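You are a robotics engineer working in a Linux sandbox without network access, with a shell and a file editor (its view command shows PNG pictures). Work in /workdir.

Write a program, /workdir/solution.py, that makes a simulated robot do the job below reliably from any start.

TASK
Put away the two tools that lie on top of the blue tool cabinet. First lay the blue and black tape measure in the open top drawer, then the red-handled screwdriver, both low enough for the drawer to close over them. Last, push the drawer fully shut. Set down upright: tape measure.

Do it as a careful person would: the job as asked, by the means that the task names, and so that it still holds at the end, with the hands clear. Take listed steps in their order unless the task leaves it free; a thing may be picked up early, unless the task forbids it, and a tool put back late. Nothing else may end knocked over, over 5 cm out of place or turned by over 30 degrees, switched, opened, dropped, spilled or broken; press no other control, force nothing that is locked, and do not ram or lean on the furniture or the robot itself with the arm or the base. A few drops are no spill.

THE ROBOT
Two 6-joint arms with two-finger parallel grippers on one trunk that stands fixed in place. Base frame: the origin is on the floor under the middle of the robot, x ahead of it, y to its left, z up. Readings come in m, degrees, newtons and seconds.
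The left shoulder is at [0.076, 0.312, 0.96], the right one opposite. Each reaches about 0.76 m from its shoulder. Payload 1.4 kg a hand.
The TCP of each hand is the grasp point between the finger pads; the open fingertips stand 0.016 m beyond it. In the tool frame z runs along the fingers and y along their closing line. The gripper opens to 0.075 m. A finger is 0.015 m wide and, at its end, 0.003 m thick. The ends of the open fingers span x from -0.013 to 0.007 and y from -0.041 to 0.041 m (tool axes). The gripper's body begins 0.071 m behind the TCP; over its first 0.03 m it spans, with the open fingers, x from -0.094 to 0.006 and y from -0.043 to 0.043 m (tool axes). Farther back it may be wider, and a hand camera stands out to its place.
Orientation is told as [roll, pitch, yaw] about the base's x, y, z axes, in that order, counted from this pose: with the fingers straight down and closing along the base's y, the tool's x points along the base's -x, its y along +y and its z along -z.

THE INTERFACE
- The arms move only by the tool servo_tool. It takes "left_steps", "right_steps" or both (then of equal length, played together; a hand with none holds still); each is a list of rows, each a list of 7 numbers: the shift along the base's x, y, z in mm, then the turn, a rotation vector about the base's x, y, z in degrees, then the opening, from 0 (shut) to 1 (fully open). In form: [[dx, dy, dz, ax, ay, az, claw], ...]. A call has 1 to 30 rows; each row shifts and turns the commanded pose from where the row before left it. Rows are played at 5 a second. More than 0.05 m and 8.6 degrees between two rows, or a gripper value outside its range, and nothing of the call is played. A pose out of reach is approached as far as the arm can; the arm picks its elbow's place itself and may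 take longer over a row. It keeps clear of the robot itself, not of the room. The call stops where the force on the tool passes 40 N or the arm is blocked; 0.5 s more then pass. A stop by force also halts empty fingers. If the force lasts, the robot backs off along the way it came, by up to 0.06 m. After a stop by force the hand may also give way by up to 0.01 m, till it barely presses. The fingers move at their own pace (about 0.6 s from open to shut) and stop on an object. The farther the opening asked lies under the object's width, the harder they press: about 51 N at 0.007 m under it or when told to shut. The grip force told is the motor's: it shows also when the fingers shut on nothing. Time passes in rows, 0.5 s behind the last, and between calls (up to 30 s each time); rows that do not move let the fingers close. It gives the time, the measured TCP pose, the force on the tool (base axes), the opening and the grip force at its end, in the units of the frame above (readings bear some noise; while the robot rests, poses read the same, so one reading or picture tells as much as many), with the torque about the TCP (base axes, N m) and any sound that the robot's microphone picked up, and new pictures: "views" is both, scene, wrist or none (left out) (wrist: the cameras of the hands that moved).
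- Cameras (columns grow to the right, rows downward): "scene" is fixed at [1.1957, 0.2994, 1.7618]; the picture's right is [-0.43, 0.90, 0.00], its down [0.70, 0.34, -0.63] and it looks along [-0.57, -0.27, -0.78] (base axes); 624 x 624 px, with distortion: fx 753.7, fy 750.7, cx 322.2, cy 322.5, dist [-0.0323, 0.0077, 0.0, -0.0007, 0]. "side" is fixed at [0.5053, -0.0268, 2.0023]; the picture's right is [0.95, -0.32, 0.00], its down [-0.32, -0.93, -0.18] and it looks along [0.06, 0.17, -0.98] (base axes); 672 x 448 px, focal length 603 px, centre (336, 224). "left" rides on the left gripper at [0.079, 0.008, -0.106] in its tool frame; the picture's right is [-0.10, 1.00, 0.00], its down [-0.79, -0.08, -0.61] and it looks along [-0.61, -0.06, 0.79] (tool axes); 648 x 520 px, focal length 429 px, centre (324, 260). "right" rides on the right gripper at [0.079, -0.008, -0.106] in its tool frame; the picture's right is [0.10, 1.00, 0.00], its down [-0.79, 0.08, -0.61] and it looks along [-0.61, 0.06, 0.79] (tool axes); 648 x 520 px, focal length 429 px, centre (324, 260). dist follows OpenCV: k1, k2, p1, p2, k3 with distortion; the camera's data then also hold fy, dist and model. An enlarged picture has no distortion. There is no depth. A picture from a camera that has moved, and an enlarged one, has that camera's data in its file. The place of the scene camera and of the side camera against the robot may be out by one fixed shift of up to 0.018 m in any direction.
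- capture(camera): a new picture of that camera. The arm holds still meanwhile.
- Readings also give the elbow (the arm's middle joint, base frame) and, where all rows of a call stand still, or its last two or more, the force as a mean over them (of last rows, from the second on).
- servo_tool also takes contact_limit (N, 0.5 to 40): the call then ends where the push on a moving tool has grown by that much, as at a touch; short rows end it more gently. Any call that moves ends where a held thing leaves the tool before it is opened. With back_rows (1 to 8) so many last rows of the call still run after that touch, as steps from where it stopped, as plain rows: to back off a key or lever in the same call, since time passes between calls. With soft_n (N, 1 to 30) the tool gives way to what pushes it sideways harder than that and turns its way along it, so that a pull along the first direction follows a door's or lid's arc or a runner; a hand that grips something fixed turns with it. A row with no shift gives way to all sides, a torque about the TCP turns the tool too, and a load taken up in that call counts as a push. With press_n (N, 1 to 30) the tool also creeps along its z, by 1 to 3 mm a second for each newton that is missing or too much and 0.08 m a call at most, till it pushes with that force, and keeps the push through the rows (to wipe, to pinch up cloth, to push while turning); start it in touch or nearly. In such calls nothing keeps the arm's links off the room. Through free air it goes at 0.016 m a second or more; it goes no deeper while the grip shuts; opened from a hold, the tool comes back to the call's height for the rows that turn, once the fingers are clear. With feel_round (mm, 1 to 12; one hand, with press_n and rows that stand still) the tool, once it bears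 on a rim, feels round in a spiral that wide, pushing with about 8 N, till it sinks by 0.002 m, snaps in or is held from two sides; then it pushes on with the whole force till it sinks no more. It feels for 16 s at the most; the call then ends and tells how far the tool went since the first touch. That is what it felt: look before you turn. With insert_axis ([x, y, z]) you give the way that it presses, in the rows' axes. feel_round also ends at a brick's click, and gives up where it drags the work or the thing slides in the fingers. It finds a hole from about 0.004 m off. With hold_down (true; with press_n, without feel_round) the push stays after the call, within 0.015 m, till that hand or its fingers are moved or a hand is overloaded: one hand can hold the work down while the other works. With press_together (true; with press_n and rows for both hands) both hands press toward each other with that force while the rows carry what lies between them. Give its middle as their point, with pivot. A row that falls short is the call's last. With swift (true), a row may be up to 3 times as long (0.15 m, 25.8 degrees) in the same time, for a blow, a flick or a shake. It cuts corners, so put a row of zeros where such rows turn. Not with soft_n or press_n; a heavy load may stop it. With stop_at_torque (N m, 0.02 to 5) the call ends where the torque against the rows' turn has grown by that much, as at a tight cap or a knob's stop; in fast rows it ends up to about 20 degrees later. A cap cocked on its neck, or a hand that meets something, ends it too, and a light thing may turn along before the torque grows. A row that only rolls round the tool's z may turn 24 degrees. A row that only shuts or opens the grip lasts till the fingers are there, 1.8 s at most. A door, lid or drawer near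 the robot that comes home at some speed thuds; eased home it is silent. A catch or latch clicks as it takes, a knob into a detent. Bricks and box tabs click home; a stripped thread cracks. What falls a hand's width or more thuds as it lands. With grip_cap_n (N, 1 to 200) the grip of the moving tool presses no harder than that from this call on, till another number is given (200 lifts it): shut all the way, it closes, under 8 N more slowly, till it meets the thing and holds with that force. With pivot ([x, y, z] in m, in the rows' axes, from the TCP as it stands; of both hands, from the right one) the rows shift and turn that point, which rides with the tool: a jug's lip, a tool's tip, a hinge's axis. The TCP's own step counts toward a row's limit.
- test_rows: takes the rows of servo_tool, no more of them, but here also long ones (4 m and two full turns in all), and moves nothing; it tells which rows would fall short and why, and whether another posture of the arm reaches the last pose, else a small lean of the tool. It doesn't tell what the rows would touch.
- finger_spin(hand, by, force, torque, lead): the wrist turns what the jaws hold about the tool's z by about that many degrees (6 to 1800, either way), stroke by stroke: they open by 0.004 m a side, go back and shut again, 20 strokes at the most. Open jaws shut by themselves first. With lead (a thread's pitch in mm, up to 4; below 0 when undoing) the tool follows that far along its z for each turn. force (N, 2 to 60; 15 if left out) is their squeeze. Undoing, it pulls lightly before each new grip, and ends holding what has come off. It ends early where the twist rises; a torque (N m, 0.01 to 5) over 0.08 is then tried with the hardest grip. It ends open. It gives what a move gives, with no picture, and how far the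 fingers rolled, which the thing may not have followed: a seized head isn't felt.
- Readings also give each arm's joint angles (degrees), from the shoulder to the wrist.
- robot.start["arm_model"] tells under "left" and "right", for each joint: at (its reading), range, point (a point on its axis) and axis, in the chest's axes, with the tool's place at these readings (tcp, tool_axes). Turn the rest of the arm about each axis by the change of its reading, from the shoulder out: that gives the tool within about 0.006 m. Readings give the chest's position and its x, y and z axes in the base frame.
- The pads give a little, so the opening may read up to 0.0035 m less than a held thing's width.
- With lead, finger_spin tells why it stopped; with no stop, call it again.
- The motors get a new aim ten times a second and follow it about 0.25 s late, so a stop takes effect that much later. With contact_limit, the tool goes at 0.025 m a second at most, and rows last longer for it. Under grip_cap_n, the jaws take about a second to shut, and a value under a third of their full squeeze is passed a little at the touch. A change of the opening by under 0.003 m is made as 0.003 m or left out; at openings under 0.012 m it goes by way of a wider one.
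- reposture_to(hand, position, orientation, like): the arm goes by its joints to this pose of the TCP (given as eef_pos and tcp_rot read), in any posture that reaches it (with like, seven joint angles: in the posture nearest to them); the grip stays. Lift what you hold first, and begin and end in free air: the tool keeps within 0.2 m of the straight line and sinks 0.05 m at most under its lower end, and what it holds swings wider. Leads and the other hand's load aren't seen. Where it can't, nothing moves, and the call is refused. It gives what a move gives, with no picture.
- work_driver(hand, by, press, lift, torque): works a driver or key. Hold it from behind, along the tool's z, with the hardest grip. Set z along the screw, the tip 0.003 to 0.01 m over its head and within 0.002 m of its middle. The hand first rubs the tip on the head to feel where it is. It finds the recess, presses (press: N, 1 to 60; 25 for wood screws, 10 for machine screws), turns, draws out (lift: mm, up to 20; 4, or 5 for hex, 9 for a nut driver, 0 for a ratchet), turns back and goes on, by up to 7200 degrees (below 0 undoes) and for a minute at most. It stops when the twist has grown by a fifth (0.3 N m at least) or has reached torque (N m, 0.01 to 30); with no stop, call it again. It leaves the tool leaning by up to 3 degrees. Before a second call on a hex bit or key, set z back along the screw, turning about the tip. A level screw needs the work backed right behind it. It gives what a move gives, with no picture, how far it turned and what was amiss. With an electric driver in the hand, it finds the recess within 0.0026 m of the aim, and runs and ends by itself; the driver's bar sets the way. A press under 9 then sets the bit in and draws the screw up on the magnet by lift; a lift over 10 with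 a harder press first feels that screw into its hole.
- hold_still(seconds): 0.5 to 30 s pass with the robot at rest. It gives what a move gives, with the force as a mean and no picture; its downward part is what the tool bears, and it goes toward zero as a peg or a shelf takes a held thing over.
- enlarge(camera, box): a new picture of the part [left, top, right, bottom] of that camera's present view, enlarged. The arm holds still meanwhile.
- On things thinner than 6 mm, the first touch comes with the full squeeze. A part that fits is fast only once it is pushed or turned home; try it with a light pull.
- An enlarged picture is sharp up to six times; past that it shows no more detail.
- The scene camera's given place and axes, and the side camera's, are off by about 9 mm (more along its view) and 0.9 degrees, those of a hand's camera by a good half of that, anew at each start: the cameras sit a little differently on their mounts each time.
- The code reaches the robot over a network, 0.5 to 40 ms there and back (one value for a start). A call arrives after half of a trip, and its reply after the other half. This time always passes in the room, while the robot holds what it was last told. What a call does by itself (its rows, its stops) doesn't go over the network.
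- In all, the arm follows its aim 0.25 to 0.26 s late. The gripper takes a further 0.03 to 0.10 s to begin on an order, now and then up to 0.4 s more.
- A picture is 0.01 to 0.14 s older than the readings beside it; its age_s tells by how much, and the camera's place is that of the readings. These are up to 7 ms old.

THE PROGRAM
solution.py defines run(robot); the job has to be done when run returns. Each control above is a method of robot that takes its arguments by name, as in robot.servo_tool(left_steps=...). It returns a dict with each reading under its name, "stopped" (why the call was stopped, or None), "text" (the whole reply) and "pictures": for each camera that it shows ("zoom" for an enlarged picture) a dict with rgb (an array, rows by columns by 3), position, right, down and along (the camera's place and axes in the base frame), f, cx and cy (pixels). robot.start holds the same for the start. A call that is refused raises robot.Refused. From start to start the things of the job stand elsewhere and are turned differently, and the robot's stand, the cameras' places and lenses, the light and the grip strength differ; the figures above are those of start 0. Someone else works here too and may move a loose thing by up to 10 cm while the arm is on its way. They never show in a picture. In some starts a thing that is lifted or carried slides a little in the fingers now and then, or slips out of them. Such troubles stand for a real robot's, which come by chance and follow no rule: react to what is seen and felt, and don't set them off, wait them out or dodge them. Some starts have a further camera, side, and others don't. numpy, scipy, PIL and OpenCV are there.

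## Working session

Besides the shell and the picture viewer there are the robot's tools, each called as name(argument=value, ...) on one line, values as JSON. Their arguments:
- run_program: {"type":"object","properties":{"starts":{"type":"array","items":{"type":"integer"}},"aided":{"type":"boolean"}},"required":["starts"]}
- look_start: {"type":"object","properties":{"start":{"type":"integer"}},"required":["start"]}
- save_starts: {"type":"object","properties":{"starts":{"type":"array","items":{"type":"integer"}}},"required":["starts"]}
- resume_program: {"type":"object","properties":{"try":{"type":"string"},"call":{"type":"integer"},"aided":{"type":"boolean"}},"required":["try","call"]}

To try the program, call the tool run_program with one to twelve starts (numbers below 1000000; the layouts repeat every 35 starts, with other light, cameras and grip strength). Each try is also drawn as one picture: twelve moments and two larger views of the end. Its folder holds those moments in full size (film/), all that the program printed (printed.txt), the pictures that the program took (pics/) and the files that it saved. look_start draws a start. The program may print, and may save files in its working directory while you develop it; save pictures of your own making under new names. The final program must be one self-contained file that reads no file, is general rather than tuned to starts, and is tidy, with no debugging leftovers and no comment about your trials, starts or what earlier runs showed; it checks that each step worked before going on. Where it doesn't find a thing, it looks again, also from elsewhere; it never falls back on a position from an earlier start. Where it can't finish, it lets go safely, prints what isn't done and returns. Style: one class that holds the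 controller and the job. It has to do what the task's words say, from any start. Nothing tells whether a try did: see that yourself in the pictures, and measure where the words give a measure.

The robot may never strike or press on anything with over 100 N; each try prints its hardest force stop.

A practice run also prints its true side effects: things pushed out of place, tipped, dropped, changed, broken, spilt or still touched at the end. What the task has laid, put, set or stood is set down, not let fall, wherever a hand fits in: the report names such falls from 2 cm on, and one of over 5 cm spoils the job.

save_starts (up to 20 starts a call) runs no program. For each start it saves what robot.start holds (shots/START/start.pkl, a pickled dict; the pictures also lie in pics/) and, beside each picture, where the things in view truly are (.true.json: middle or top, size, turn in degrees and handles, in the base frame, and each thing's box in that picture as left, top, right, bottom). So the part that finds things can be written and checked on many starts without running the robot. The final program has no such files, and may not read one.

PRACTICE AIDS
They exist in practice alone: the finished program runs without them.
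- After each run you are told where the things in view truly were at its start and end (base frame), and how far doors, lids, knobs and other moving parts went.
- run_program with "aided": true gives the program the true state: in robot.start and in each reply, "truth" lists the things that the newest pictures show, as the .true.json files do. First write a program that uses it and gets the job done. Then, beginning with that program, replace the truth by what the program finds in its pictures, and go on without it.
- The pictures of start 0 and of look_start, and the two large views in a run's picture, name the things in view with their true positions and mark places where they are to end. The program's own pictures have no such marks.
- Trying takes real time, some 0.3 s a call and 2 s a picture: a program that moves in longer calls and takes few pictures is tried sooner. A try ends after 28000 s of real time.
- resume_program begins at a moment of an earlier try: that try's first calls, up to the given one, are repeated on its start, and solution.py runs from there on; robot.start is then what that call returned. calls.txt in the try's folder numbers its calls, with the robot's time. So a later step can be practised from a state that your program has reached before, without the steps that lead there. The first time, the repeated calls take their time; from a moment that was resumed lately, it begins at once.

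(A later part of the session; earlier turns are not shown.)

```bash
cd /workdir; cat parts/p1_geometry.py; cat parts/p2_vision.py
```

```text
"""Put the tape measure and the screwdriver away in the tool cabinet, then shut its drawer.

Lengths are in metres and angles in degrees; poses are 4 x 4 matrices. Things, cameras and plans
live in the cabinet's frame: its origin is on the floor under the middle of the cabinet's front,
x runs along the front and y into the cabinet.

A thing that lies too far away to be grasped is first drawn nearer with the ruler from the drawer,
and the ruler is laid back where it was.
"""
import cv2
import numpy as np
from scipy.optimize import least_squares
from scipy.spatial.transform import Rotation

# ---------------------------------------------------------------- poses

X, Y, Z = 0, 1, 2


def turn(axis, degrees):
    """Rotations about one axis, for any array of angles."""
    angle = np.radians(np.asarray(degrees, float))
    pose = np.tile(np.eye(4), angle.shape + (1, 1))
    i, j = (axis + 1) % 3, (axis + 2) % 3
    pose[..., i, i] = pose[..., j, j] = np.cos(angle)
    pose[..., j, i] = np.sin(angle)
    pose[..., i, j] = -np.sin(angle)
    return pose


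def shift(x, y, z):
    """Translations, for any arrays of coordinates."""
    offset = np.stack(np.broadcast_arrays(x, y, z), -1)
    pose = np.tile(np.eye(4), offset.shape[:-1] + (1, 1))
    pose[..., :3, 3] = offset
    return pose


def nudge(step):
    """Poses from six numbers each: a rotation vector in radians, then a translation."""
    step = np.asarray(step, float)
    pose = shift(step[..., 3], step[..., 4], step[..., 5])
    rotation = Rotation.from_rotvec(step[..., :3].reshape(-1, 3)).as_matrix()
    pose[..., :3, :3] = rotation.reshape(pose[..., :3, :3].shape)
    return pose


def difference(pose, start):
    """The rotation vector and the translation that lead from start to pose, in their parent's axes."""
    rotation = Rotation.from_matrix(pose[:3, :3] @ start[:3, :3].T).as_rotvec()
    return np.r_[rotation, pose[:3, 3] - start[:3, 3]]


def advance(start, step):
    """The inverse of difference: start, turned about its own origin and shifted."""
    pose = nudge(step)
    pose[..., :3, :3] = pose[..., :3, :3] @ start[:3, :3]
    pose[..., :3, 3] += start[:3, 3]
    return pose


def inverse(pose):
    return np.linalg.inv(pose)


def carry(pose, points):
    """The points (n, 3), taken along by each of the poses."""
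    return np.asarray(points, float) @ np.swapaxes(pose[..., :3, :3], -1, -2) + pose[..., None, :3, 3]


def flat(place, height=0.0):
    """Poses from places (x, y, heading) on a level surface."""
    place = np.asarray(place, float)
    return shift(place[..., 0], place[..., 1], height) @ turn(Z, place[..., 2])


def place_of(pose):
    heading = np.degrees(np.arctan2(pose[..., 1, 0], pose[..., 0, 0]))
    return np.stack([pose[..., 0, 3], pose[..., 1, 3], heading], -1)


def wrap(degrees, period=360):
    return (degrees + period / 2) % period - period / 2


def grid(*axes):
    """Every combination of the axes' values, as one flat array per axis."""
    return [values.ravel() for values in np.meshgrid(*axes, indexing='ij')]


def beads(start, end, count):
    """Spheres (x, y, z, radius) evenly spaced from one to another."""
    return np.linspace(start, end, count)


# ---------------------------------------------------------------- the arms

HANDS = ('left', 'right')
MIRROR = {'left': -1, 'right': 1}
YAW_AXIS = {'left': np.array([0.06, 0.3, 0.96]), 'right': np.array([0.06, -0.3, 0.96])}
SHOULDER, UPPER_ARM, FOREARM, WRIST, CRANK = 0.02, 0.264, 0.2523, 0.074, 13.76
TOOL = np.array([0.044, 0.0, 0.1663])
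JOINT_LOW = np.array([-148, -88, 2, -88, 2, -118.0])
JOINT_HIGH = np.array([173, 118, 175, 88, 178, 118.0])
DOWN = turn(Y, 180)
OPEN = 0.075
FINGERTIP = np.array([0.002, 0.0, 0.016])


def links(hand, joints):
    """The poses of the upper arm, forearm, wrist and tool in the base frame."""
    q, mirror = np.moveaxis(np.asarray(joints, float), -1, 0), MIRROR[hand]
    upper = shift(*YAW_AXIS[hand]) @ turn(Z, mirror * q[0]) @ shift(SHOULDER, 0, 0) @ turn(Y, q[1])
    fore = upper @ shift(0, 0, UPPER_ARM) @ turn(Y, q[2] - CRANK)
    wrist = fore @ shift(0, 0, FOREARM) @ turn(Y, q[3] + CRANK) @ shift(0, 0, WRIST)
    tool = wrist @ turn(X, mirror * (q[4] - 90)) @ turn(Z, mirror * q[5]) @ shift(*TOOL)
    return upper, fore, wrist, tool


def joints_for(hand, tool):
    """Joint angles for tool poses in the base frame, and their margin to the limits and to full stretch."""
    mirror = MIRROR[hand]
    wrist = carry(tool, [-TOOL])[..., 0, :] - YAW_AXIS[hand]
    azimuth = np.degrees(np.arctan2(wrist[..., 1], wrist[..., 0]))
    local = turn(Z, -azimuth) @ tool
    pitch = np.degrees(np.arctan2(local[..., 0, 2], local[..., 2, 2])) % 360
    local = turn(Y, -pitch) @ local
    yaw = np.degrees(np.arctan2(-local[..., 1, 2], local[..., 2, 2]))
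    roll = np.degrees(np.arctan2(-local[..., 0, 1], local[..., 0, 0]))
    out = np.hypot(wrist[..., 0], wrist[..., 1]) - SHOULDER - WRIST * np.sin(np.radians(pitch))
    up = wrist[..., 2] - WRIST * np.cos(np.radians(pitch))
    cosine = (out ** 2 + up ** 2 - UPPER_ARM ** 2 - FOREARM ** 2) / (2 * UPPER_ARM * FOREARM)
    bend = np.arccos(np.clip(cosine, -1, 1))
    lag = np.arctan2(FOREARM * np.sin(bend), UPPER_ARM + FOREARM * np.cos(bend))
    shoulder, elbow = np.degrees(np.arctan2(out, up) - lag), np.degrees(bend) + CRANK
    joints = np.stack([mirror * azimuth, shoulder, elbow, pitch - shoulder - elbow,
                       90 + mirror * yaw, mirror * roll], -1)
    stretch = np.where(cosine < 1, (np.degrees(bend) - 10) / 2, -5 - 100 * (cosine - 1))
    return joints, np.minimum(np.minimum(joints - JOINT_LOW, JOINT_HIGH - joints).min(-1), stretch)


def gripper_parts(hand, gap):
    """Spheres in the tool's frame: one finger, the other, the body, the motors and the camera."""
    finger = np.vstack([beads((0.001, 0.0015, 0.014, 0.002), (-0.002, 0.004, -0.012, 0.005), 4),
                        beads((-0.003, 0.007, -0.026, 0.007), (-0.008, 0.012, -0.058, 0.012), 3),
                        beads((-0.008, 0.0015, 0.014, 0.002), (-0.055, 0.008, -0.042, 0.008), 5),
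                        beads((-0.04, 0.012, -0.058, 0.012), (-0.09, 0.008, -0.062, 0.012), 3)])
    finger[:, 1] += gap / 2
    body = np.vstack([beads((-0.008, y, -0.079, 0.015), (-0.08, y, -0.079, 0.015), 4) for y in (-0.029, 0, 0.029)])
    motors = beads((-0.044, 0, -0.105, 0.031), (-0.044, 0, -0.165, 0.032), 3)
    side = -0.008 * MIRROR[hand]
    camera = np.vstack([beads((-0.005, 0, -0.121, 0.006), (0.065, side, -0.121, 0.006), 6),
                        [(0.0865, side, -0.119, 0.018)]])
    return [finger, finger * [1, -1, 1, 1], body, motors, camera]


ARM_PARTS = [beads((0, 0, 0.06, 0.04), (0, 0, UPPER_ARM, 0.042), 5),
             beads((-0.05, 0, 0.05, 0.038), (0, 0, FOREARM, 0.038), 6),
             np.array([(-0.062, 0, 0, 0.039), (-0.02, 0, -0.04, 0.036)])]


def moved_spheres(pose, spheres):
    centres = carry(pose, spheres[:, :3])
    return np.concatenate([centres, np.broadcast_to(spheres[:, 3:], centres.shape[:-1] + (1,))], -1)


def arm_parts(hand, joints, gap, base):
    """The spheres of the gripper's and the arm's parts; base is the robot's pose in the wanted frame."""
    *arm, tool = links(hand, joints)
    return ([moved_spheres(base @ tool, part) for part in gripper_parts(hand, gap)]
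            + [moved_spheres(base @ link, part) for link, part in zip(arm, ARM_PARTS)])


def box_gaps(spheres, boxes):
    """The distance from each sphere to the nearest of the boxes (n, 2, 3); negative where it cuts one."""
    nearest = np.full(spheres.shape[:-1], np.inf)
    for low, high in boxes:
        beyond = np.abs(spheres[..., :3] - (low + high) / 2) - (high - low) / 2
        outside = np.sqrt((np.maximum(beyond, 0) ** 2).sum(-1))
        nearest = np.minimum(nearest, outside + np.minimum(beyond.max(-1), 0))
    return nearest - spheres[..., 3]


def sphere_gaps(spheres, others):
    """The distance from each sphere to the nearest of the others."""
    nearest = np.full(spheres.shape[:-1], np.inf)
    for other in others:
        nearest = np.minimum(nearest, np.sqrt(((spheres[..., :3] - other[:3]) ** 2).sum(-1)) - other[3])
    return nearest - spheres[..., 3]


# ---------------------------------------------------------------- the cabinet

TOP, RIM, FLOOR = 0.96, 0.9675, 0.852
HALF_WIDTH, DEPTH, RIM_WIDTH = 0.3355, 0.4545, 0.0105
DRAWER_HALF_WIDTH, DRAWER_INSIDE, DRAWER_TRAVEL = 0.3, 0.022, 0.375
PULL_FRONT, PULL_HEIGHT = -0.03, 0.912
OTHER, BLUE, MIXED = 0, 1, 2


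def cabinet_boxes(opening):
    """The cabinet as boxes (n, 2, 3), with the drawer drawn out that far, and how each box looks."""
    a, t, d, s = HALF_WIDTH, RIM_WIDTH, DRAWER_HALF_WIDTH, opening
    below = TOP - 1e-4
    parts = [((-a, 0, 0.95), (a, t, RIM), BLUE),
             ((-a, DEPTH - t, 0.95), (a, DEPTH, RIM), BLUE),
             ((-a, 0, 0.929), (a, DEPTH, below), BLUE),
             ((-a, DEPTH - t, 0.2), (a, DEPTH, below), BLUE),
             ((t - a, t, 0.955), (a - t, DEPTH - t, TOP), OTHER),
             ((-0.3095, 0.0062 - s, 0.845), (0.3095, 0.0212 - s, 0.927), BLUE),
             ((-0.288, PULL_FRONT - s, 0.903), (0.288, 0.0062 - s, 0.925), OTHER),
             ((-d, 0.021 - s, 0.846), (d, 0.425 - s, FLOOR), OTHER),
             ((-d, 0.021 - s, 0.846), (d, 0.0235 - s, 0.909), OTHER),
             ((-d, 0.03, 0.84), (d, DEPTH - t, 0.929), OTHER),
             ((-0.312, PULL_FRONT, 0.2), (0.312, 0.03, 0.84), MIXED)]
    for side in (-1, 1):
        parts += [((side * a, 0, 0.95), (side * (a - t), DEPTH, RIM), BLUE),
                  ((side * a, 0, 0.2), (side * 0.312, DEPTH, below), BLUE),
                  ((side * d, 0.021 - s, 0.846), (side * 0.302, 0.425 - s, 0.909), OTHER),
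                  ((side * 0.302, 0.021 - s, 0.846), (side * 0.314, 0.425 - s, 0.89), MIXED)]
    return np.sort([part[:2] for part in parts], axis=1), np.array([part[2] for part in parts])


def room_boxes(opening):
    """What the arms have to keep clear of: the cabinet, its drawer and the wall behind it."""
    boxes, _ = cabinet_boxes(opening)
    body = [(-HALF_WIDTH, 0, 0), (HALF_WIDTH, DEPTH, TOP)]
    wall = [(-2, DEPTH + 0.02, 0), (2, 1, 2)]
    return np.vstack([boxes[[0, 1, 5, 6, 7, 10, 11, 13, 14, 15, 17, 18]], [body, wall]])


TRUNK = np.array([[(-0.15, -0.40, 0.80), (0.135, 0.40, 0.89)],
                  [(-0.12, -0.06, 0.80), (0.06, 0.06, 2.0)]])


# ---------------------------------------------------------------- pictures

def view_of(picture):
    """A picture with its lens, its given pose in the base frame and maps of how blue and red it is."""
    pose = shift(*picture['position'])
    axes = np.array([picture['right'], picture['down'], picture['along']], float).T
    pose[:3, :3] = Rotation.from_matrix(axes).as_matrix()
    rgb = cv2.GaussianBlur(picture['rgb'].astype(np.float32), (0, 0), 0.6)
    red, green, blue = np.moveaxis(rgb, -1, 0)
    return {'given': pose, 'pose': pose, 'rgb': rgb,
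            'focal': np.array([picture['f'], picture.get('fy', picture['f'])], float),
            'centre': np.array([picture['cx'], picture['cy']], float),
            'lens': np.array(picture.get('dist', np.zeros(5)), float),
            'blue': (blue - red) / (blue + red + 20),
            'red': (red - np.maximum(green, blue)) / (red + green + 20),
            'hidden': np.zeros(red.shape, np.uint8)}


def project(view, points, pose=None):
    """The pixels and depths of the points, seen from the view's pose or from other poses."""
    local = carry(inverse(view['pose'] if pose is None else pose), points)
    depth = local[..., 2]
    x, y = np.clip(np.moveaxis(local[..., :2], -1, 0) / np.maximum(depth, 0.01), -3, 3)
    k1, k2, p1, p2, k3 = view['lens']
    r2 = x * x + y * y
    gain = 1 + r2 * (k1 + r2 * (k2 + r2 * k3))
    bent = np.stack([x * gain + 2 * p1 * x * y + p2 * (r2 + 2 * x * x),
                     y * gain + 2 * p2 * x * y + p1 * (r2 + 2 * y * y)], -1)
    return bent * view['focal'] + view['centre'], depth


def rays(view, pixels):
    """The directions of the pixels (n, 2), each one unit deep."""
    plain = (np.asarray(pixels, float) - view['centre']) / view['focal']
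    if view['lens'].any() and len(plain):
        plain = cv2.undistortPoints(plain[:, None], np.eye(3), view['lens'])[:, 0]
    return np.c_[plain, np.ones(len(plain))] @ view['pose'][:3, :3].T


def on_plane(view, pixels, height):
    """Where the pixels' rays meet a level plane; far away for those that do not."""
    origin, direction = view['pose'][:3, 3], rays(view, pixels)
    depth = (height - origin[2]) / np.where(np.abs(direction[:, 2]) < 1e-6, 1e-6, direction[:, 2])
    return origin + direction * np.where(depth > 0, depth, 99)[:, None]


def sample(image, pixels, outside=0.0):
    """The image's values at the pixels (..., 2)."""
    listed = np.asarray(pixels, np.float32).reshape(-1, 2)
    padded = np.resize(listed, (len(listed) // 1000 + 1, 1000, 2))
    values = cv2.remap(image, padded, None, cv2.INTER_LINEAR, borderValue=(outside,) * 4)
    return values.reshape((-1,) + image.shape[2:])[:len(listed)].reshape(np.shape(pixels)[:-1] + image.shape[2:])


def first_hits(origin, directions, boxes):
    """For each ray, the first box that it meets and the depth there (infinite for none)."""
    scale = 1 / np.where(np.abs(directions) < 1e-9, 1e-9, directions)[:, None]
    one, other = (boxes[:, 0] - origin) * scale, (boxes[:, 1] - origin) * scale
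    enter, leave = np.minimum(one, other).max(2), np.maximum(one, other).min(2)
    enter = np.where((enter < leave) & (enter > 0), enter, np.inf)
    return enter.argmin(1), enter.min(1)


def cover(view, parts, slack=0.0):
    """Marks what the parts, each a group of spheres, hide in the view."""
    ring = np.stack([np.cos(np.arange(8) * np.pi / 4), np.sin(np.arange(8) * np.pi / 4)], 1)
    for spheres in parts:
        pixels, depth = project(view, spheres[:, :3])
        ahead = depth > spheres[:, 3] + 0.012
        if ahead.any():
            radius = (spheres[ahead, 3] + slack) * view['focal'][0] / depth[ahead]
            outline = (pixels[ahead, None] + radius[:, None, None] * ring).reshape(-1, 2)
            cv2.fillConvexPoly(view['hidden'], cv2.convexHull(outline.round().astype(np.int32)), 1)


def in_sight(view, points, boxes):
    """Which of the points lie in the picture, with neither the robot nor one of the boxes before them."""
    pixels, depth = project(view, points)
    origin = view['pose'][:3, 3]
    _, share = first_hits(origin, points - origin, boxes)
    return (depth > 0.03) & (sample(view['hidden'], pixels, 1) == 0) & ((1 - share) * depth < 0.005)


# ---------------------------------------------------------------- outlines

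def across(view, points, directions):
    """The points' pixels and depths, and the picture's unit normals to the directions there."""
    pixels, depth = project(view, points)
    along = project(view, points + 1e-3 * directions)[0] - pixels
    return pixels, depth, along[:, ::-1] * [1, -1] / (np.linalg.norm(along, axis=1)[:, None] + 1e-12)


def cabinet_outline(view, opening):
    """Points on the cabinet's edges where the view has blue on one side only, and normals leaving the blue."""
    boxes, looks = cabinet_boxes(opening)
    points, directions = [], []
    for low, high in boxes[[0, 1, 2, 3, 4, 5, 11, 12, 15, 16]]:
        for axis, first, second in zip(*grid(range(3), (0, 1), (0, 1))):
            count = int((high - low)[axis] / 0.012)
            share = np.zeros((count, 3))
            share[:, axis] = (np.arange(count) + 0.5) / max(count, 1)
            share[:, (axis + 1) % 3], share[:, (axis + 2) % 3] = first, second
            points.append(low + share * (high - low))
            directions.append(np.tile(np.eye(3)[axis], (count, 1)))
    points, directions = np.vstack(points), np.vstack(directions)
    _, single = np.unique(points.round(4), axis=0, return_index=True)
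    points, directions = points[single], directions[single]
    seen = (points[:, 2] > FLOOR) & in_sight(view, points, boxes)
    points = points[seen]
    pixels, depth, normals = across(view, points, directions[seen])
    sides, misses = [], []
    for side in (-0.3, 0.3):
        box, hit = first_hits(view['pose'][:3, 3], rays(view, pixels + side * normals), boxes)
        sides.append(np.where(np.isfinite(hit), looks[box], OTHER))
        misses.append(np.abs(hit - depth))
    edge = (sides[0] + sides[1] == BLUE) & (np.minimum(*misses) < 0.01)
    return points[edge], (normals * np.where(sides[0] == BLUE, 1, -1)[:, None])[edge]


def find_edges(view, points, normals, reach):
    """Looks up to reach pixels along the normals for where the blue ends: the pixels, and which were found."""
    pixels, _ = project(view, points)
    steps = np.arange(-reach - 1.5, reach + 1.6, 0.5)
    beside = np.array([-2, 0, 2])[:, None] * (normals[:, ::-1] * [1, -1])[:, None, None]
    profile = sample(view['blue'], pixels[:, None, None] + steps[:, None, None] * normals[:, None, None] + beside,
                     np.nan).mean(2)
    fall = np.nan_to_num(profile[:, :-4] - profile[:, 4:])
    before, here, after, steps = fall[:, :-2], fall[:, 1:-1], fall[:, 2:], steps[3:-3]
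    peaks = np.where((here >= before) & (here > after), here, 0)
    best = np.arange(len(points)), (np.minimum(peaks, 0.2) * np.exp(-0.5 * (steps / reach) ** 2)).argmax(1)
    fraction = (before - after)[best] / ((before - 2 * here + after)[best] - 1e-9)
    offsets = steps[best[1]] + 0.25 * np.clip(fraction, -1, 1)
    return pixels + offsets[:, None] * normals, peaks[best] > 0.06


def edge_errors(view, edges, pose):
    """How far, in pixels, the model's points lie from the edges found for them, seen from that pose."""
    points, pixels, normals = edges
    return ((project(view, points, pose)[0] - pixels) * normals).sum(-1)


def softened(errors, scale):
    """Errors whose squares grow ever more slowly beyond the scale, so that outliers count for little."""
    return np.sign(errors) * np.sqrt(np.log1p((errors / scale) ** 2))


def swing_onto(view, outline, pivot, span):
    """Turns the view about the pivot, by up to span degrees each way, to where the outline fits best."""
    points, normals = outline(view)
    turns = np.radians(np.stack(grid(*[np.linspace(-span, span, 13)] * 3), -1))
    poses = shift(*pivot) @ nudge(np.c_[turns, np.zeros_like(turns)]) @ shift(*-pivot) @ view['pose']
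    pixels, _ = project(view, points, poses)
    soft = cv2.GaussianBlur(view['blue'], (0, 0), 3)
    fall = sample(soft, pixels - 4 * normals, np.nan) - sample(soft, pixels + 4 * normals, np.nan)
    view['pose'] = poses[np.clip(np.nan_to_num(fall), -0.15, 0.15).sum(1).argmax()]


def register(view, outline, reaches, spread):
    """Moves the view's pose till the outline lies on the picture's edges; gives the share of it that does.

    Spread is how far the pose may well be out, in degrees and metres."""
    start, step = view['pose'], np.zeros(6)
    scale = np.repeat([np.radians(spread[0]), spread[1]], 3)
    for reach in reaches:
        points, normals = outline(view)
        if len(points) < 15:
            return 0.0
        pixels, found = find_edges(view, points, normals, reach)
        view['edges'] = edges = points[found], pixels[found], normals[found]

        def errors(trial):
            return np.r_[softened(edge_errors(view, edges, advance(start, trial)), max(0.8, reach / 4)),
                         trial / scale]
        step = least_squares(errors, step, x_scale=scale, max_nfev=25).x
        view['pose'] = advance(start, step)
    return float((np.abs(edge_errors(view, edges, view['pose'])) < 1.5).sum() / len(points))
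```

```bash
cd /workdir; cat dev/tools.py; cat dev/e6.py; cat dev/sheet.py; cat shots/0/pics/*scene.true.json | head -c 3500
```

```text
import pickle, json, glob
np.set_printoptions(suppress=True,linewidth=200)
def rot_pose(p,rpy):
    T=shift(*p); T[:3,:3]=Rotation.from_euler('xyz',rpy,degrees=True).as_matrix(); return T@DOWN
def true_base(things):
    d=[t for t in things if t['name']=='top tool cabinet drawer inside'][0]
    return inverse(flat([*d['top'][:2],d['yaw']])@shift(0,.0767,0))
def load(i):
    s=pickle.load(open(f'shots/{i}/start.pkl','rb')); t=json.load(open(f'shots/{i}/pics/000_scene.true.json'))['things']
    return s,{x['name']:x for x in t},true_base(t)
def draw(view,pts=None,col=(0,255,255),im=None):
    if im is None:
        im=(255*(view['rgb'][:,:,::-1]/255.)**.7).astype(np.uint8).copy(); im[view['hidden']>0]//=2
    if pts is not None and len(pts):
        for u in project(view,pts)[0]: cv2.circle(im,(int(round(u[0])),int(round(u[1]))),1,col,-1)
    return im
def sheet(ims,cols,S,name='view/a.png',labels=None):
    out=[]
    for i,im in enumerate(ims):
        h,w=im.shape[:2]; k=S/max(h,w); im=cv2.resize(im,(int(w*k),int(h*k)),interpolation=cv2.INTER_AREA)
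        c=np.zeros((S,S,3),np.uint8); c[:im.shape[0],:im.shape[1]]=im
        if labels: cv2.putText(c,str(labels[i]),(4,16),0,.5,(0,255,0),1)
        out.append(c)
    while len(out)%cols: out.append(out[0]*0)
    cv2.imwrite(name,np.vstack([np.hstack(out[j:j+cols]) for j in range(0,len(out),cols)]))
def run(robot):
    s=robot.start; B=true_base(s['truth']); boxes=room_boxes(.3); rng=np.random.default_rng(1)
    things=[[*carry(B,[t['centre']])[0],.05 if t['name'][0]=='t' else .11] for t in s['truth'] if t['name'] in('tape measure','cross screwdriver')]
    h=min(HANDS,key=lambda h:np.linalg.norm(carry(B,[YAW_AXIS[h]])[0,:2]-[0,.2]))
    st={'cmd':rot_pose(s[h+'_eef_pos'],s[h+'_tcp_rot']),'r':s}
    oth=[x for x in HANDS if x!=h][0]; other=np.vstack(arm_parts(oth,np.delete(s[oth+'_joint angles'],2),OPEN,B))
    def clear(q):
        S=np.concatenate(arm_parts(h,q,OPEN,B),-2)
        return min(box_gaps(S,boxes).min(),sphere_gaps(S,np.array(things)).min(),sphere_gaps(S,other).min(),box_gaps(moved_spheres(inverse(B),S.reshape(-1,4)),TRUNK).min())
    def play(P,**kw):
        rows=[]
        for T in P:
            d=difference(T,st['cmd']); rows.append([*map(float,d[3:]*1000),*map(float,np.degrees(d[:3])),1]); st['cmd']=T
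        for i in range(0,len(rows),30): st['r']=robot.servo_tool(**{h+'_steps':rows[i:i+30]},**(kw if i+30>=len(rows) else {}))
        if st['r']['stopped'] or 'out of reach' in st['r']['text']: print(st['r']['text'][-200:]); st['cmd']=rot_pose(st['r'][h+'_eef_pos'],st['r'][h+'_tcp_rot'])
    z=st['cmd'][2,3]
    if z<1.0: play([shift(0,0,(1.015-z)*k/5)@st['cmd'] for k in range(1,6)])
    out=[]
    for _ in range(20000):
        q=rng.uniform([-70,-10,25,-40,30,-110],[60,65,125,85,150,110]); T=B@links(h,q)[3]
        if T[2,3]<.93 or T[2,3]>1.2 or clear(q)<.03: continue
        v=view_of(s['pictures'][h]); mount=inverse(rot_pose(s[h+'_eef_pos'],s[h+'_tcp_rot']))@v['given']; v['pose']=T@mount
        cover(v,arm_parts(h,q,OPEN,B)[:3],.003)
        p,n=cabinet_outline(v,.3)
        if len(p)<130 or np.linalg.eigvalsh(n.T@n)[0]<25 or np.sort(project(v,p)[1])[20]>.3: continue
        a=joints_for(h,st['cmd'])[0]; N=int(np.abs(q-a).max()/3)+2; Q=np.linspace(a,q,N)[1:]
        if clear(Q)<.02: continue
        play(links(h,Q)[3],views='wrist'); r=st['r']
        out.append(dict(pic=r['pictures'][h],q=np.delete(r[h+'_joint angles'],2),T=rot_pose(r[h+'_eef_pos'],r[h+'_tcp_rot']),dq=q-a,F=r[h+'_force']))
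        if len(out)>=24: break
    pickle.dump(dict(h=h,B=B,out=out),open('o.pkl','wb')); print(len(out))
import sys,glob,cv2,numpy as np,os
# sheet.py run cols size names...
d=sys.argv[1]; d=sorted(glob.glob('runs/*'))[-1] if d=='-' else (glob.glob(f'runs/{d}*') or [d])[-1]
cols=int(sys.argv[2]); S=int(sys.argv[3]); ims=[]
for n in sys.argv[4:]:
    for f in sorted(glob.glob(f'{d}/pics/{n}*.png')) or sorted(glob.glob(f'{d}/{n}*.png')):
        im=cv2.imread(f); im=(255*(im/255.)**.8).astype(np.uint8); h,w=im.shape[:2]; k=S/max(h,w)
        im=cv2.resize(im,(int(w*k),int(h*k)),interpolation=cv2.INTER_AREA)
        c=np.zeros((S,S,3),np.uint8); c[:im.shape[0],:im.shape[1]]=im
        cv2.putText(c,os.path.basename(f)[:-4],(5,18),0,.55,(0,255,255),1); ims.append(c)
while len(ims)%cols: ims.append(ims[0]*0)
cv2.imwrite('view/a.png',np.vstack([np.hstack(ims[j:j+cols]) for j in range(0,len(ims),cols)]))
{"time_s": 0.0, "things": [{"name": "tape measure", "centre": [0.545, 0.239, 0.993], "size": [0.072, 0.032, 0.067], "yaw": 145.0, "tilt": 1, "foot_top_z": [0.96, 1.027], "box": [457, 316, 515, 374]}, {"name": "top tool cabinet drawer inside", "top": [0.65, 0.051, 0.852], "size": [0.6, 0.402], "yaw": 0.0}, {"name": "cross screwdriver", "centre": [0.82, 0.252, 0.975], "size": [0.204, 0.034, 0.031], "yaw": -18.0, "tilt": 0, "foot_top_z": [0.96, 0.991], "handles": [[0.766, 0.27, 0.975]], "box": [361, 462, 486, 598]}, {"name": "top tool cabinet drawer", "centre": [0.65, -0.039, 0.872], "handles": [[0.65, -0.202, 0.912]], "moves": "slides", "axis": [0.0, -1.0, 0.0], "now": 0.3, "shut_open": [0.0, 0.375], "box": [43, 197, 443, 621]}, {"name": "pencil", "centre": [0.498, -0.107, 0.856], "size": [0.172, 0.008, 0.008], "yaw": 0.0, "tilt": 0, "foot_top_z": [0.852, 0.86], "box": [249, 266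, 301, 342]}, {"name": "ruler", "centre": [0.576, 0.008, 0.854], "size": [0.312, 0.034, 0.003], "yaw": 16.0, "tilt": 0, "foot_top_z": [0.852, 0.855], "box": [290, 286, 346, 452]}, {"name": "hex key", "centre": [0.476, 0.155, 0.855], "size": [0.095, 0.036, 0.005], "yaw": 5.0, "tilt": 0, "foot_top_z": [0.852, 0.857], "handles": [[0.468, 0.139, 0.855]]}]}
```

View /workdir/start0/pics/000_scene.png

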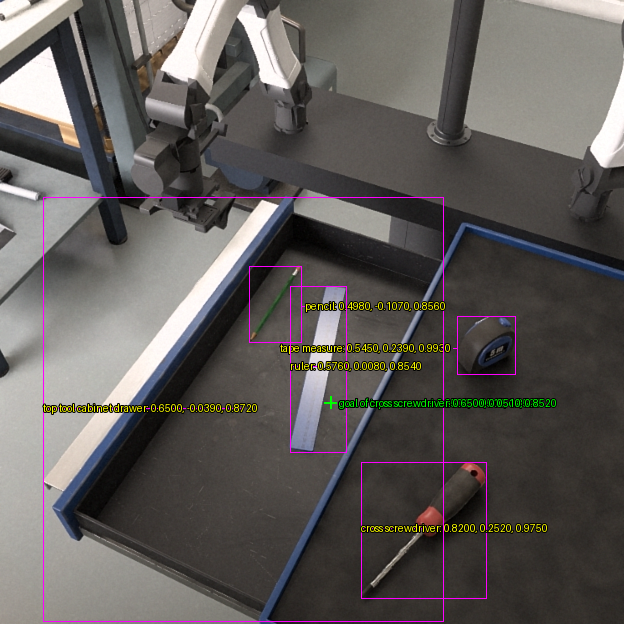

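```bash
cd /workdir; cat dev/list.py; python3 dev/list.py | head -40; cat dev/e5.py; cat dev/base.py
```

```text
import pickle,json,sys,glob,os
import numpy as np
ids=sorted(int(os.path.basename(d)) for d in glob.glob('shots/*'))
for i in ids:
    s=pickle.load(open(f'shots/{i}/start.pkl','rb'))
    t=json.load(open(f'shots/{i}/pics/000_scene.true.json'))['things']
    print('==',i,list(s['pictures']),'L',s['left_eef_pos'],s['left_tcp_rot'],'R',s['right_eef_pos'],s['right_tcp_rot'],'chest',s['chest position'],'cam',s['pictures']['scene']['position'], s['pictures']['scene']['rgb'].shape)
    for x in t:
        print('    ',{k:v for k,v in x.items() if k not in('box','moves')})
== 0 ['scene', 'right', 'left', 'side'] L [0.2365, 0.4629, 1.0345] [0.5, 0.1, 0.3] R [0.394, -0.2992, 0.8847] [0.5, 0.7, 0.2] chest [-0.0, 0.0, 0.9599] cam [1.1957 0.2994 1.7618] (624, 624, 3)
     {'name': 'tape measure', 'centre': [0.545, 0.239, 0.993], 'size': [0.072, 0.032, 0.067], 'yaw': 145.0, 'tilt': 1, 'foot_top_z': [0.96, 1.027]}
     {'name': 'top tool cabinet drawer inside', 'top': [0.65, 0.051, 0.852], 'size': [0.6, 0.402], 'yaw': 0.0}
     {'name': 'cross screwdriver', 'centre': [0.82, 0.252, 0.975], 'size': [0.204, 0.034, 0.031], 'yaw': -18.0, 'tilt': 0, 'foot_top_z': [0.96, 0.991], 'handles': [[0.766, 0.27, 0.975]]}
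     {'name': 'top tool cabinet drawer', 'centre': [0.65, -0.039, 0.872], 'handles': [[0.65, -0.202, 0.912]], 'axis': [0.0, -1.0, 0.0], 'now': 0.3, 'shut_open': [0.0, 0.375]}
     {'name': 'pencil', 'centre': [0.498, -0.107, 0.856], 'size': [0.172, 0.008, 0.008], 'yaw': 0.0, 'tilt': 0, 'foot_top_z': [0.852, 0.86]}
     {'name': 'ruler', 'centre': [0.576, 0.008, 0.854], 'size': [0.312, 0.034, 0.003], 'yaw': 16.0, 'tilt': 0, 'foot_top_z': [0.852, 0.855]}
     {'name': 'hex key', 'centre': [0.476, 0.155, 0.855], 'size': [0.095, 0.036, 0.005], 'yaw': 5.0, 'tilt': 0, 'foot_top_z': [0.852, 0.857], 'handles': [[0.468, 0.139, 0.855]]}
== 1 ['scene', 'right', 'left', 'side'] L [0.4967, 0.3007, 0.8851] [-0.5, 0.1, 0.0] R [0.3975, -0.2989, 0.8841] [0.4, -0.1, 0.2] chest [-0.0, 0.0001, 0.96] cam [1.4114 1.0012 2.0301] (624, 624, 3)
     {'name': 'tape measure', 'centre': [0.095, 0.688, 0.993], 'size': [0.072, 0.032, 0.067], 'yaw': 162.0, 'tilt': 1, 'foot_top_z': [0.96, 1.027]}
     {'name': 'top tool cabinet drawer inside', 'top': [0.388, 0.672, 0.852], 'size': [0.6, 0.402], 'yaw': 45.0}
     {'name': 'cross screwdriver', 'centre': [0.042, 0.883, 0.975], 'size': [0.204, 0.034, 0.031], 'yaw': 57.0, 'tilt': 0, 'foot_top_z': [0.96, 0.991], 'handles': [[0.011, 0.836, 0.975]]}
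     {'name': 'top tool cabinet drawer', 'centre': [0.452, 0.609, 0.872], 'handles': [[0.567, 0.494, 0.912]], 'axis': [0.71, -0.71, 0.0], 'now': 0.3, 'shut_open': [0.0, 0.375]}
     {'name': 'pencil', 'centre': [0.393, 0.454, 0.856], 'size': [0.172, 0.008, 0.008], 'yaw': 45.0, 'tilt': 0, 'foot_top_z': [0.852, 0.86]}
     {'name': 'ruler', 'centre': [0.366, 0.59, 0.854], 'size': [0.312, 0.034, 0.003], 'yaw': 61.0, 'tilt': 0, 'foot_top_z': [0.852, 0.855]}
     {'name': 'hex key', 'centre': [0.192, 0.623, 0.855], 'size': [0.095, 0.036, 0.005], 'yaw': 50.0, 'tilt': 0, 'foot_top_z': [0.852, 0.857], 'handles': [[0.198, 0.606, 0.855]]}
== 2 ['scene', 'right', 'left', 'side'] L [0.3986, 0.3005, 0.8858] [0.5, -0.4, -0.5] R [0.3978, -0.3022, 0.8848] [-0.4, -0.2, -0.5] chest [0.0001, -0.0, 0.9598] cam [0.8466 0.329  1.8557] (624, 624, 3)
     {'name': 'tape measure', 'centre': [0.694, -0.645, 0.993], 'size': [0.072, 0.032, 0.067], 'yaw': -19.0, 'tilt': 1, 'foot_top_z': [0.96, 1.027]}
     {'name': 'top tool cabinet drawer inside', 'top': [0.6, -0.351, 0.852], 'size': [0.6, 0.402], 'yaw': -180.0}
     {'name': 'cross screwdriver', 'centre': [0.445, -0.637, 0.975], 'size': [0.204, 0.034, 0.031], 'yaw': 91.0, 'tilt': 0, 'foot_top_z': [0.96, 0.991], 'handles': [[0.446, -0.693, 0.975]]}
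     {'name': 'top tool cabinet drawer', 'centre': [0.6, -0.261, 0.872], 'handles': [[0.6, -0.098, 0.912]], 'axis': [0.0, 1.0, 0.0], 'now': 0.3, 'shut_open': [0.0, 0.375]}
     {'name': 'ruler', 'centre': [0.674, -0.308, 0.854], 'size': [0.312, 0.034, 0.003], 'yaw': -164.0, 'tilt': 0, 'foot_top_z': [0.852, 0.855]}
     {'name': 'second tool cabinet drawer', 'centre': [0.6, -0.561, 0.779], 'handles': [[0.6, -0.398, 0.819]], 'axis': [0.0, 1.0, 0.0], 'now': 0.0, 'shut_open': [0.0, 0.375]}
     {'name': 'pencil', 'centre': [0.752, -0.193, 0.856], 'size': [0.172, 0.008, 0.008], 'yaw': -180.0, 'tilt': 0, 'foot_top_z': [0.852, 0.86]}
     {'name': 'hex key', 'centre': [0.774, -0.455, 0.855], 'size': [0.095, 0.036, 0.005], 'yaw': -175.0, 'tilt': 0, 'foot_top_z': [0.852, 0.857], 'handles': [[0.782, -0.439, 0.855]]}
== 3 ['scene', 'right', 'left', 'side'] L [0.1602, 0.5429, 0.8984] [1.3, -0.7, 0.4] R [0.3981, -0.3023, 0.8845] [-0.3, -0.3, 0.1] chest [-0.0001, -0.0001, 0.96] cam [0.2665 0.7036 1.8603] (624, 624, 3)
     {'name': 'tape measure', 'centre': [0.37, 0.512, 0.993], 'size': [0.072, 0.032, 0.067], 'yaw': 151.0, 'tilt': 1, 'foot_top_z': [0.96, 1.027]}
     {'name': 'top tool cabinet drawer inside', 'top': [0.6, 0.351, 0.852], 'size': [0.6, 0.402], 'yaw': 0.0}
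     {'name': 'cross screwdriver', 'centre': [0.584, 0.567, 0.975], 'size': [0.204, 0.034, 0.031], 'yaw': -153.0, 'tilt': 0, 'foot_top_z': [0.96, 0.991], 'handles': [[0.634, 0.593, 0.975]]}
     {'name': 'top tool cabinet drawer', 'centre': [0.6, 0.261, 0.872], 'handles': [[0.6, 0.098, 0.912]], 'axis': [0.0, -1.0, 0.0], 'now': 0.3, 'shut_open': [0.0, 0.375]}
     {'name': 'hex key', 'centre': [0.426, 0.455, 0.855], 'size': [0.095, 0.036, 0.005], 'yaw': 5.0, 'tilt': 0, 'foot_top_z': [0.852, 0.857], 'handles': [[0.418, 0.439, 0.855]]}
== 4 ['scene', 'right', 'left', 'side'] L [0.2367, 0.4639, 1.0348] [0.8, 0.0, 0.2] R [0.3973, -0.3032, 0.8846] [-0.4, 0.0, 0.0] chest [-0.0, 0.0, 0.96] cam [ 0.2732 -0.4638  1.6463] (624, 624, 3)
     {'name': 'tape measure', 'centre': [0.496, 0.275, 0.993], 'size': [0.072, 0.032, 0.067], 'yaw': -176.0, 'tilt': 1, 'foot_top_z': [0.96, 1.027]}
     {'name': 'top tool cabinet drawer inside', 'top': [0.65, 0.101, 0.852], 'size': [0.6, 0.402], 'yaw': 0.0}
     {'name': 'cross screwdriver', 'centre': [0.65, 0.445, 0.975], 'size': [0.204, 0.034, 0.031], 'yaw': -103.0, 'tilt': 0, 'foot_top_z': [0.96, 0.991], 'handles': [[0.663, 0.5, 0.975]]}
     {'name': 'top tool cabinet drawer', 'centre': [0.65, 0.011, 0.872], 'handles': [[0.65, -0.152, 0.912]], 'axis': [0.0, -1.0, 0.0], 'now': 0.3, 'shut_open': [0.0, 0.375]}
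     {'name': 'pencil', 'centre': [0.498, -0.057, 0.856], 'size': [0.172, 0.008, 0.008], 'yaw': 0.0, 'tilt': 0, 'foot_top_z': [0.852, 0.86]}
     {'name': 'hex key', 'centre': [0.476, 0.205, 0.855], 'size': [0.095, 0.036, 0.005], 'yaw': 5.0, 'tilt': 0, 'foot_top_z': [0.852, 0.857], 'handles': [[0.468, 0.189, 0.855]]}
     {'name': 'ruler', 'centre': [0.576, 0.058, 0.854], 'size': [0.312, 0.034, 0.003], 'yaw': 16.0, 'tilt': 0, 'foot_top_z': [0.852, 0.855]}
== 5 ['scene', 'right', 'left', 'side'] L [0.3066, 0.3007, 0.8846] [-0.3, -0.2, -0.1] R [0.3787, -0.4101, 0.8852] [-0.5, -0.2, 0.5] chest [0.0001, -0.0, 0.9599] cam [ 0.1267 -0.4337  1.7921] (624, 624, 3)
def tr(x,n,tag=''):
    t=x.truth(n); log('   ',tag,n,t and (t['centre'],'yaw',t['yaw'],'tilt',t['tilt'],t['foot_top_z'])); return t
def run(robot):
    x=X(robot); h='left'; TH=45
    t=tr(x,'ruler'); a=t['yaw']; u=rz(a)@[1,0,0]; g=np.array(t['centre'])-.13*u
    p,R=x.pose(h); x.go(h,[p[0],p[1],1.02],tag='up')
    R=tool(a,TH); tipoff=R@[.002,0,.016]
    x.goj(h,g-tipoff+[0,0,.15],R,tag='over',claw=.75)
    x.go(h,g-tipoff+[0,0,.03],R,tag='near'); x.fine(h,g-tipoff+[0,0,.03],R,n=1)
    x.go(h,x.cmd[h][0]-[0,0,.06],tag='touch',contact_limit=8,step=.004)
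    p,Rm=x.pose(h); log('tip z',(p+Rm@[.002,0,.016]))
    x.go(h,x.cmd[h][0],claw=0,hold=4,tag='shut'); t=tr(x,'ruler')
    p,Rm=x.pose(h); Rr=Rm.T@rz(t['yaw']); cr=Rm.T@(np.array(t['centre'])-p); log('in hand',cr)
    def chk(tag):
        p,Rm=x.pose(h); A=Rm@Rr; log('    pred',(p+Rm@cr).round(3),'yaw',np.degrees(np.arctan2(A[1,0],A[0,0])).round(1),'incl',np.degrees(np.arcsin(-A[2,0])).round(1),'tiltn',np.degrees(np.arccos(A[2,2])).round(1)); tr(x,'ruler'); tr(x,'tape measure'); tr(x,'cross screwdriver')
    def at(tip,psi,al,lam,s):
        A=rz(psi)@ry(al)@rx(-s*(90-lam)); c=np.array(tip)-A@[.156,s*.017,0]; R=A@Rr.T
        return c-R@cr,R
    x.go(h,x.cmd[h][0]+[0,0,.03],step=.005,tag='lift')
    x.go(h,x.cmd[h][0]+[0,0,.22],step=.02,tag='lift',views='scene'); chk('')
    x.goj(h,*at([.90,.27,1.08],-50,6,20,-1),tag='over',views='both'); chk('')
    x.go(h,*at([.90,.27,.985],-50,6,20,-1),tag='down',step=.015,views='scene'); chk('')
    x.go(h,*at([.90,.27,.94],-50,6,20,-1),tag='touch',step=.003,contact_limit=4,views='both'); chk('')
    for i in range(3):
        x.go(h,x.cmd[h][0]+[-.04,-.012,.001],tag='pull',step=.005,views='both'); chk('')
import numpy as np, cv2, pickle
from scipy.spatial.transform import Rotation as Rot
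np.set_printoptions(suppress=True,linewidth=200)
R0=np.diag([-1.,1,-1])
def rx(a): return Rot.from_euler('x',a,degrees=True).as_matrix()
def ry(a): return Rot.from_euler('y',a,degrees=True).as_matrix()
def rz(a): return Rot.from_euler('z',a,degrees=True).as_matrix()
def rot_of(rpy): return Rot.from_euler('xyz',rpy,degrees=True).as_matrix()@R0
def rpy_of(R): return Rot.from_matrix(R@R0).as_euler('xyz',degrees=True)
def tool(az,tilt,roll=0): return rz(az)@ry(-tilt)@R0@rz(roll)
LO=np.array([-148,-88,2,-88,2,-118.]); HI=np.array([173,118,175,88,178,118.])
def fk(h,q):
    s=1 if h=='right' else -1
    az=s*q[0]; A=rz(az); b=np.array([.06,-s*.3,.96])
    d=lambda a:A@np.array([np.sin(np.radians(a)),0,np.cos(np.radians(a))])
    pt=q[1]+q[2]+q[3]
    W=b+A@[.02,0,0]+.264*d(q[1])+.2523*d(q[1]+q[2]-13.76)+.074*d(pt)
    R=A@ry(pt-180)@R0@rx(s*(q[4]-90))@rz(s*q[5])
    return W+R@[.044,0,.1663],R
def ik(h,p,R):
    s=1 if h=='right' else -1
    W=p-R@[.044,0,.1663]-[.06,-s*.3,.96]
    az=np.degrees(np.arctan2(W[1],W[0])); M=rz(-az)@R
    z=M[:,2]; pt=np.degrees(np.arctan2(z[0],z[2]))%360
    N=(ry(pt-180)@R0).T@M
    yaw=np.degrees(np.arctan2(-N[1,2],N[2,2])); K=rx(-yaw)@N; roll=np.degrees(np.arctan2(K[1,0],K[0,0]))
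    r=np.hypot(W[0],W[1])-.02-.074*np.sin(np.radians(pt)); zz=W[2]-.074*np.cos(np.radians(pt))
    c=(r*r+zz*zz-.264**2-.2523**2)/(2*.264*.2523)
    if abs(c)>1: return None
    e=np.arccos(c); q2=np.degrees(np.arctan2(r,zz)-np.arctan2(.2523*np.sin(e),.264+.2523*np.cos(e))); q4=np.degrees(e)+13.76
    q=np.array([s*az,q2,q4,pt-q2-q4,90+s*yaw,s*roll])
    return q if (q>=LO).all() and (q<=HI).all() else None
LOG=open('log.txt','w')
def log(*a): print(*a,file=LOG,flush=True)
class X:
    def __init__(s,robot):
        s.r=robot; s.last=robot.start
        s.cmd={h:[np.array(s.last[h+'_eef_pos']),rot_of(s.last[h+'_tcp_rot'])] for h in('left','right')}
        s.claw={'left':1.,'right':1.}; s.rec=[]
    def pose(s,h): return np.array(s.last[h+'_eef_pos']),rot_of(s.last[h+'_tcp_rot'])
    def q(s,h): return np.delete(s.last[h+'_joint angles'],2)
    def truth(s,name): 
        for t in s.last.get('truth',[]):
            if t['name']==name: return t
    def play(s,h,poses,tag='',**kw):
        rows=[]; p0,Q=s.cmd[h]
        for p,R in poses:
            rows.append([*((p-p0)*1000),*Rot.from_matrix(R@Q.T).as_rotvec(degrees=True),s.claw[h]]); p0,Q=p,R
        for i in range(0,len(rows),30):
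            s.last=s.r.servo_tool(**{h+'_steps':[list(map(float,r)) for r in rows[i:i+30]]},**kw)
            if s.last['stopped']: break
        s.cmd[h]=[p,R]
        q,Rq=s.pose(h)
        short=[v for k,v in s.last.items() if 'out of reach' in k]
        extra=[l for l in s.last['text'].split('\n') if not l.startswith(('left_','right_','clock','chest','left joints','right joints'))]
        log(tag,h[0],'t',s.last['clock'],'cmd',p.round(3),'err',((q-p)*1000).round(1),Rot.from_matrix(Rq@R.T).as_rotvec(degrees=True).round(1),'F',s.last[h+'_force'],'gap',s.last[h+'_finger_gap'],s.last[h+'_finger_force'],'q',s.q(h).round(0),[e[:90] for e in extra] or '')
        if s.last['stopped'] or short: s.cmd[h]=[q,Rq]
        return s.last
    def go(s,h,p,R=None,claw=None,step=.03,turn=7,hold=0,**kw):
        p0,Q=s.cmd[h]; p=np.array(p,float); R=Q if R is None else R
        if claw is not None: s.claw[h]=claw
        w=Rot.from_matrix(R@Q.T).as_rotvec()
        n=int(max(1,np.ceil(np.linalg.norm(p-p0)/step),np.ceil(np.degrees(np.linalg.norm(w))/turn)))
        return s.play(h,[(p0+(p-p0)*k/n,Rot.from_rotvec(w*k/n).as_matrix()@Q) for k in range(1,n+1)]+[(p,R)]*hold,**kw)
    def goj(s,h,p,R,claw=None,**kw):
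        if claw is not None: s.claw[h]=claw
        a=ik(h,*s.cmd[h]); a=s.q(h) if a is None else a
        b=ik(h,np.array(p,float),R); assert b is not None,('no ik',p)
        n=int(np.ceil(np.abs(b-a).max()/4))+1
        while True:
            P=[fk(h,a+(b-a)*k/n) for k in range(1,n+1)]; Z=[s.cmd[h]]+P
            if all(np.linalg.norm(u[0]-v[0])<.04 and Rot.from_matrix(u[1]@v[1].T).magnitude()<.14 for u,v in zip(Z,P)) or n>100: break
            n+=1
        return s.play(h,P,**kw)
    def fine(s,h,p,R,n=3,tol=.0015,**kw):
        for i in range(n):
            q,Rq=s.pose(h); e=np.array(p)-q
            if np.linalg.norm(e)<tol: break
            s.go(h,s.cmd[h][0]+e*.9,Rot.from_rotvec(.7*Rot.from_matrix(R@Rq.T).as_rotvec()).as_matrix()@s.cmd[h][1],tag=' fine',**kw)
    def zoom(s,cam,p,half):
        c=s.r.start['pictures'][cam]; u,v=proj(c,p)
        H,W=c['rgb'].shape[:2]; u=min(max(u,half),W-half); v=min(max(v,half),H-half)
        s.last2=s.r.enlarge(camera=cam,box=[int(u-half),int(v-half),int(u+half),int(v+half)]); return s.last2
def proj(c,p):
    d=np.asarray(p,float)-c['position']; z=d@c['along']
    x,y=d@c['right']/z,d@c['down']/z
    if 'dist' in c:
        k1,k2,p1,p2,k3=c['dist']; r=x*x+y*y; g=1+r*(k1+r*(k2+r*k3))
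        x,y=x*g+2*p1*x*y+p2*(r+2*x*x),y*g+p1*(r+2*y*y)+2*p2*x*y
    return np.stack([c['cx']+c['f']*x,c['cy']+c.get('fy',c['f'])*y],-1)Traceback (most recent call last):
  File "/workdir/dev/list.py", line 9, in <module>
    print('    ',{k:v for k,v in x.items() if k not in('box','moves')})
    ~~~~~^^^^^^^^^^^^^^^^^^^^^^^^^^^^^^^^^^^^^^^^^^^^^^^^^^^^^^^^^^^^^^
BrokenPipeError: [Errno 32] Broken pipe
```

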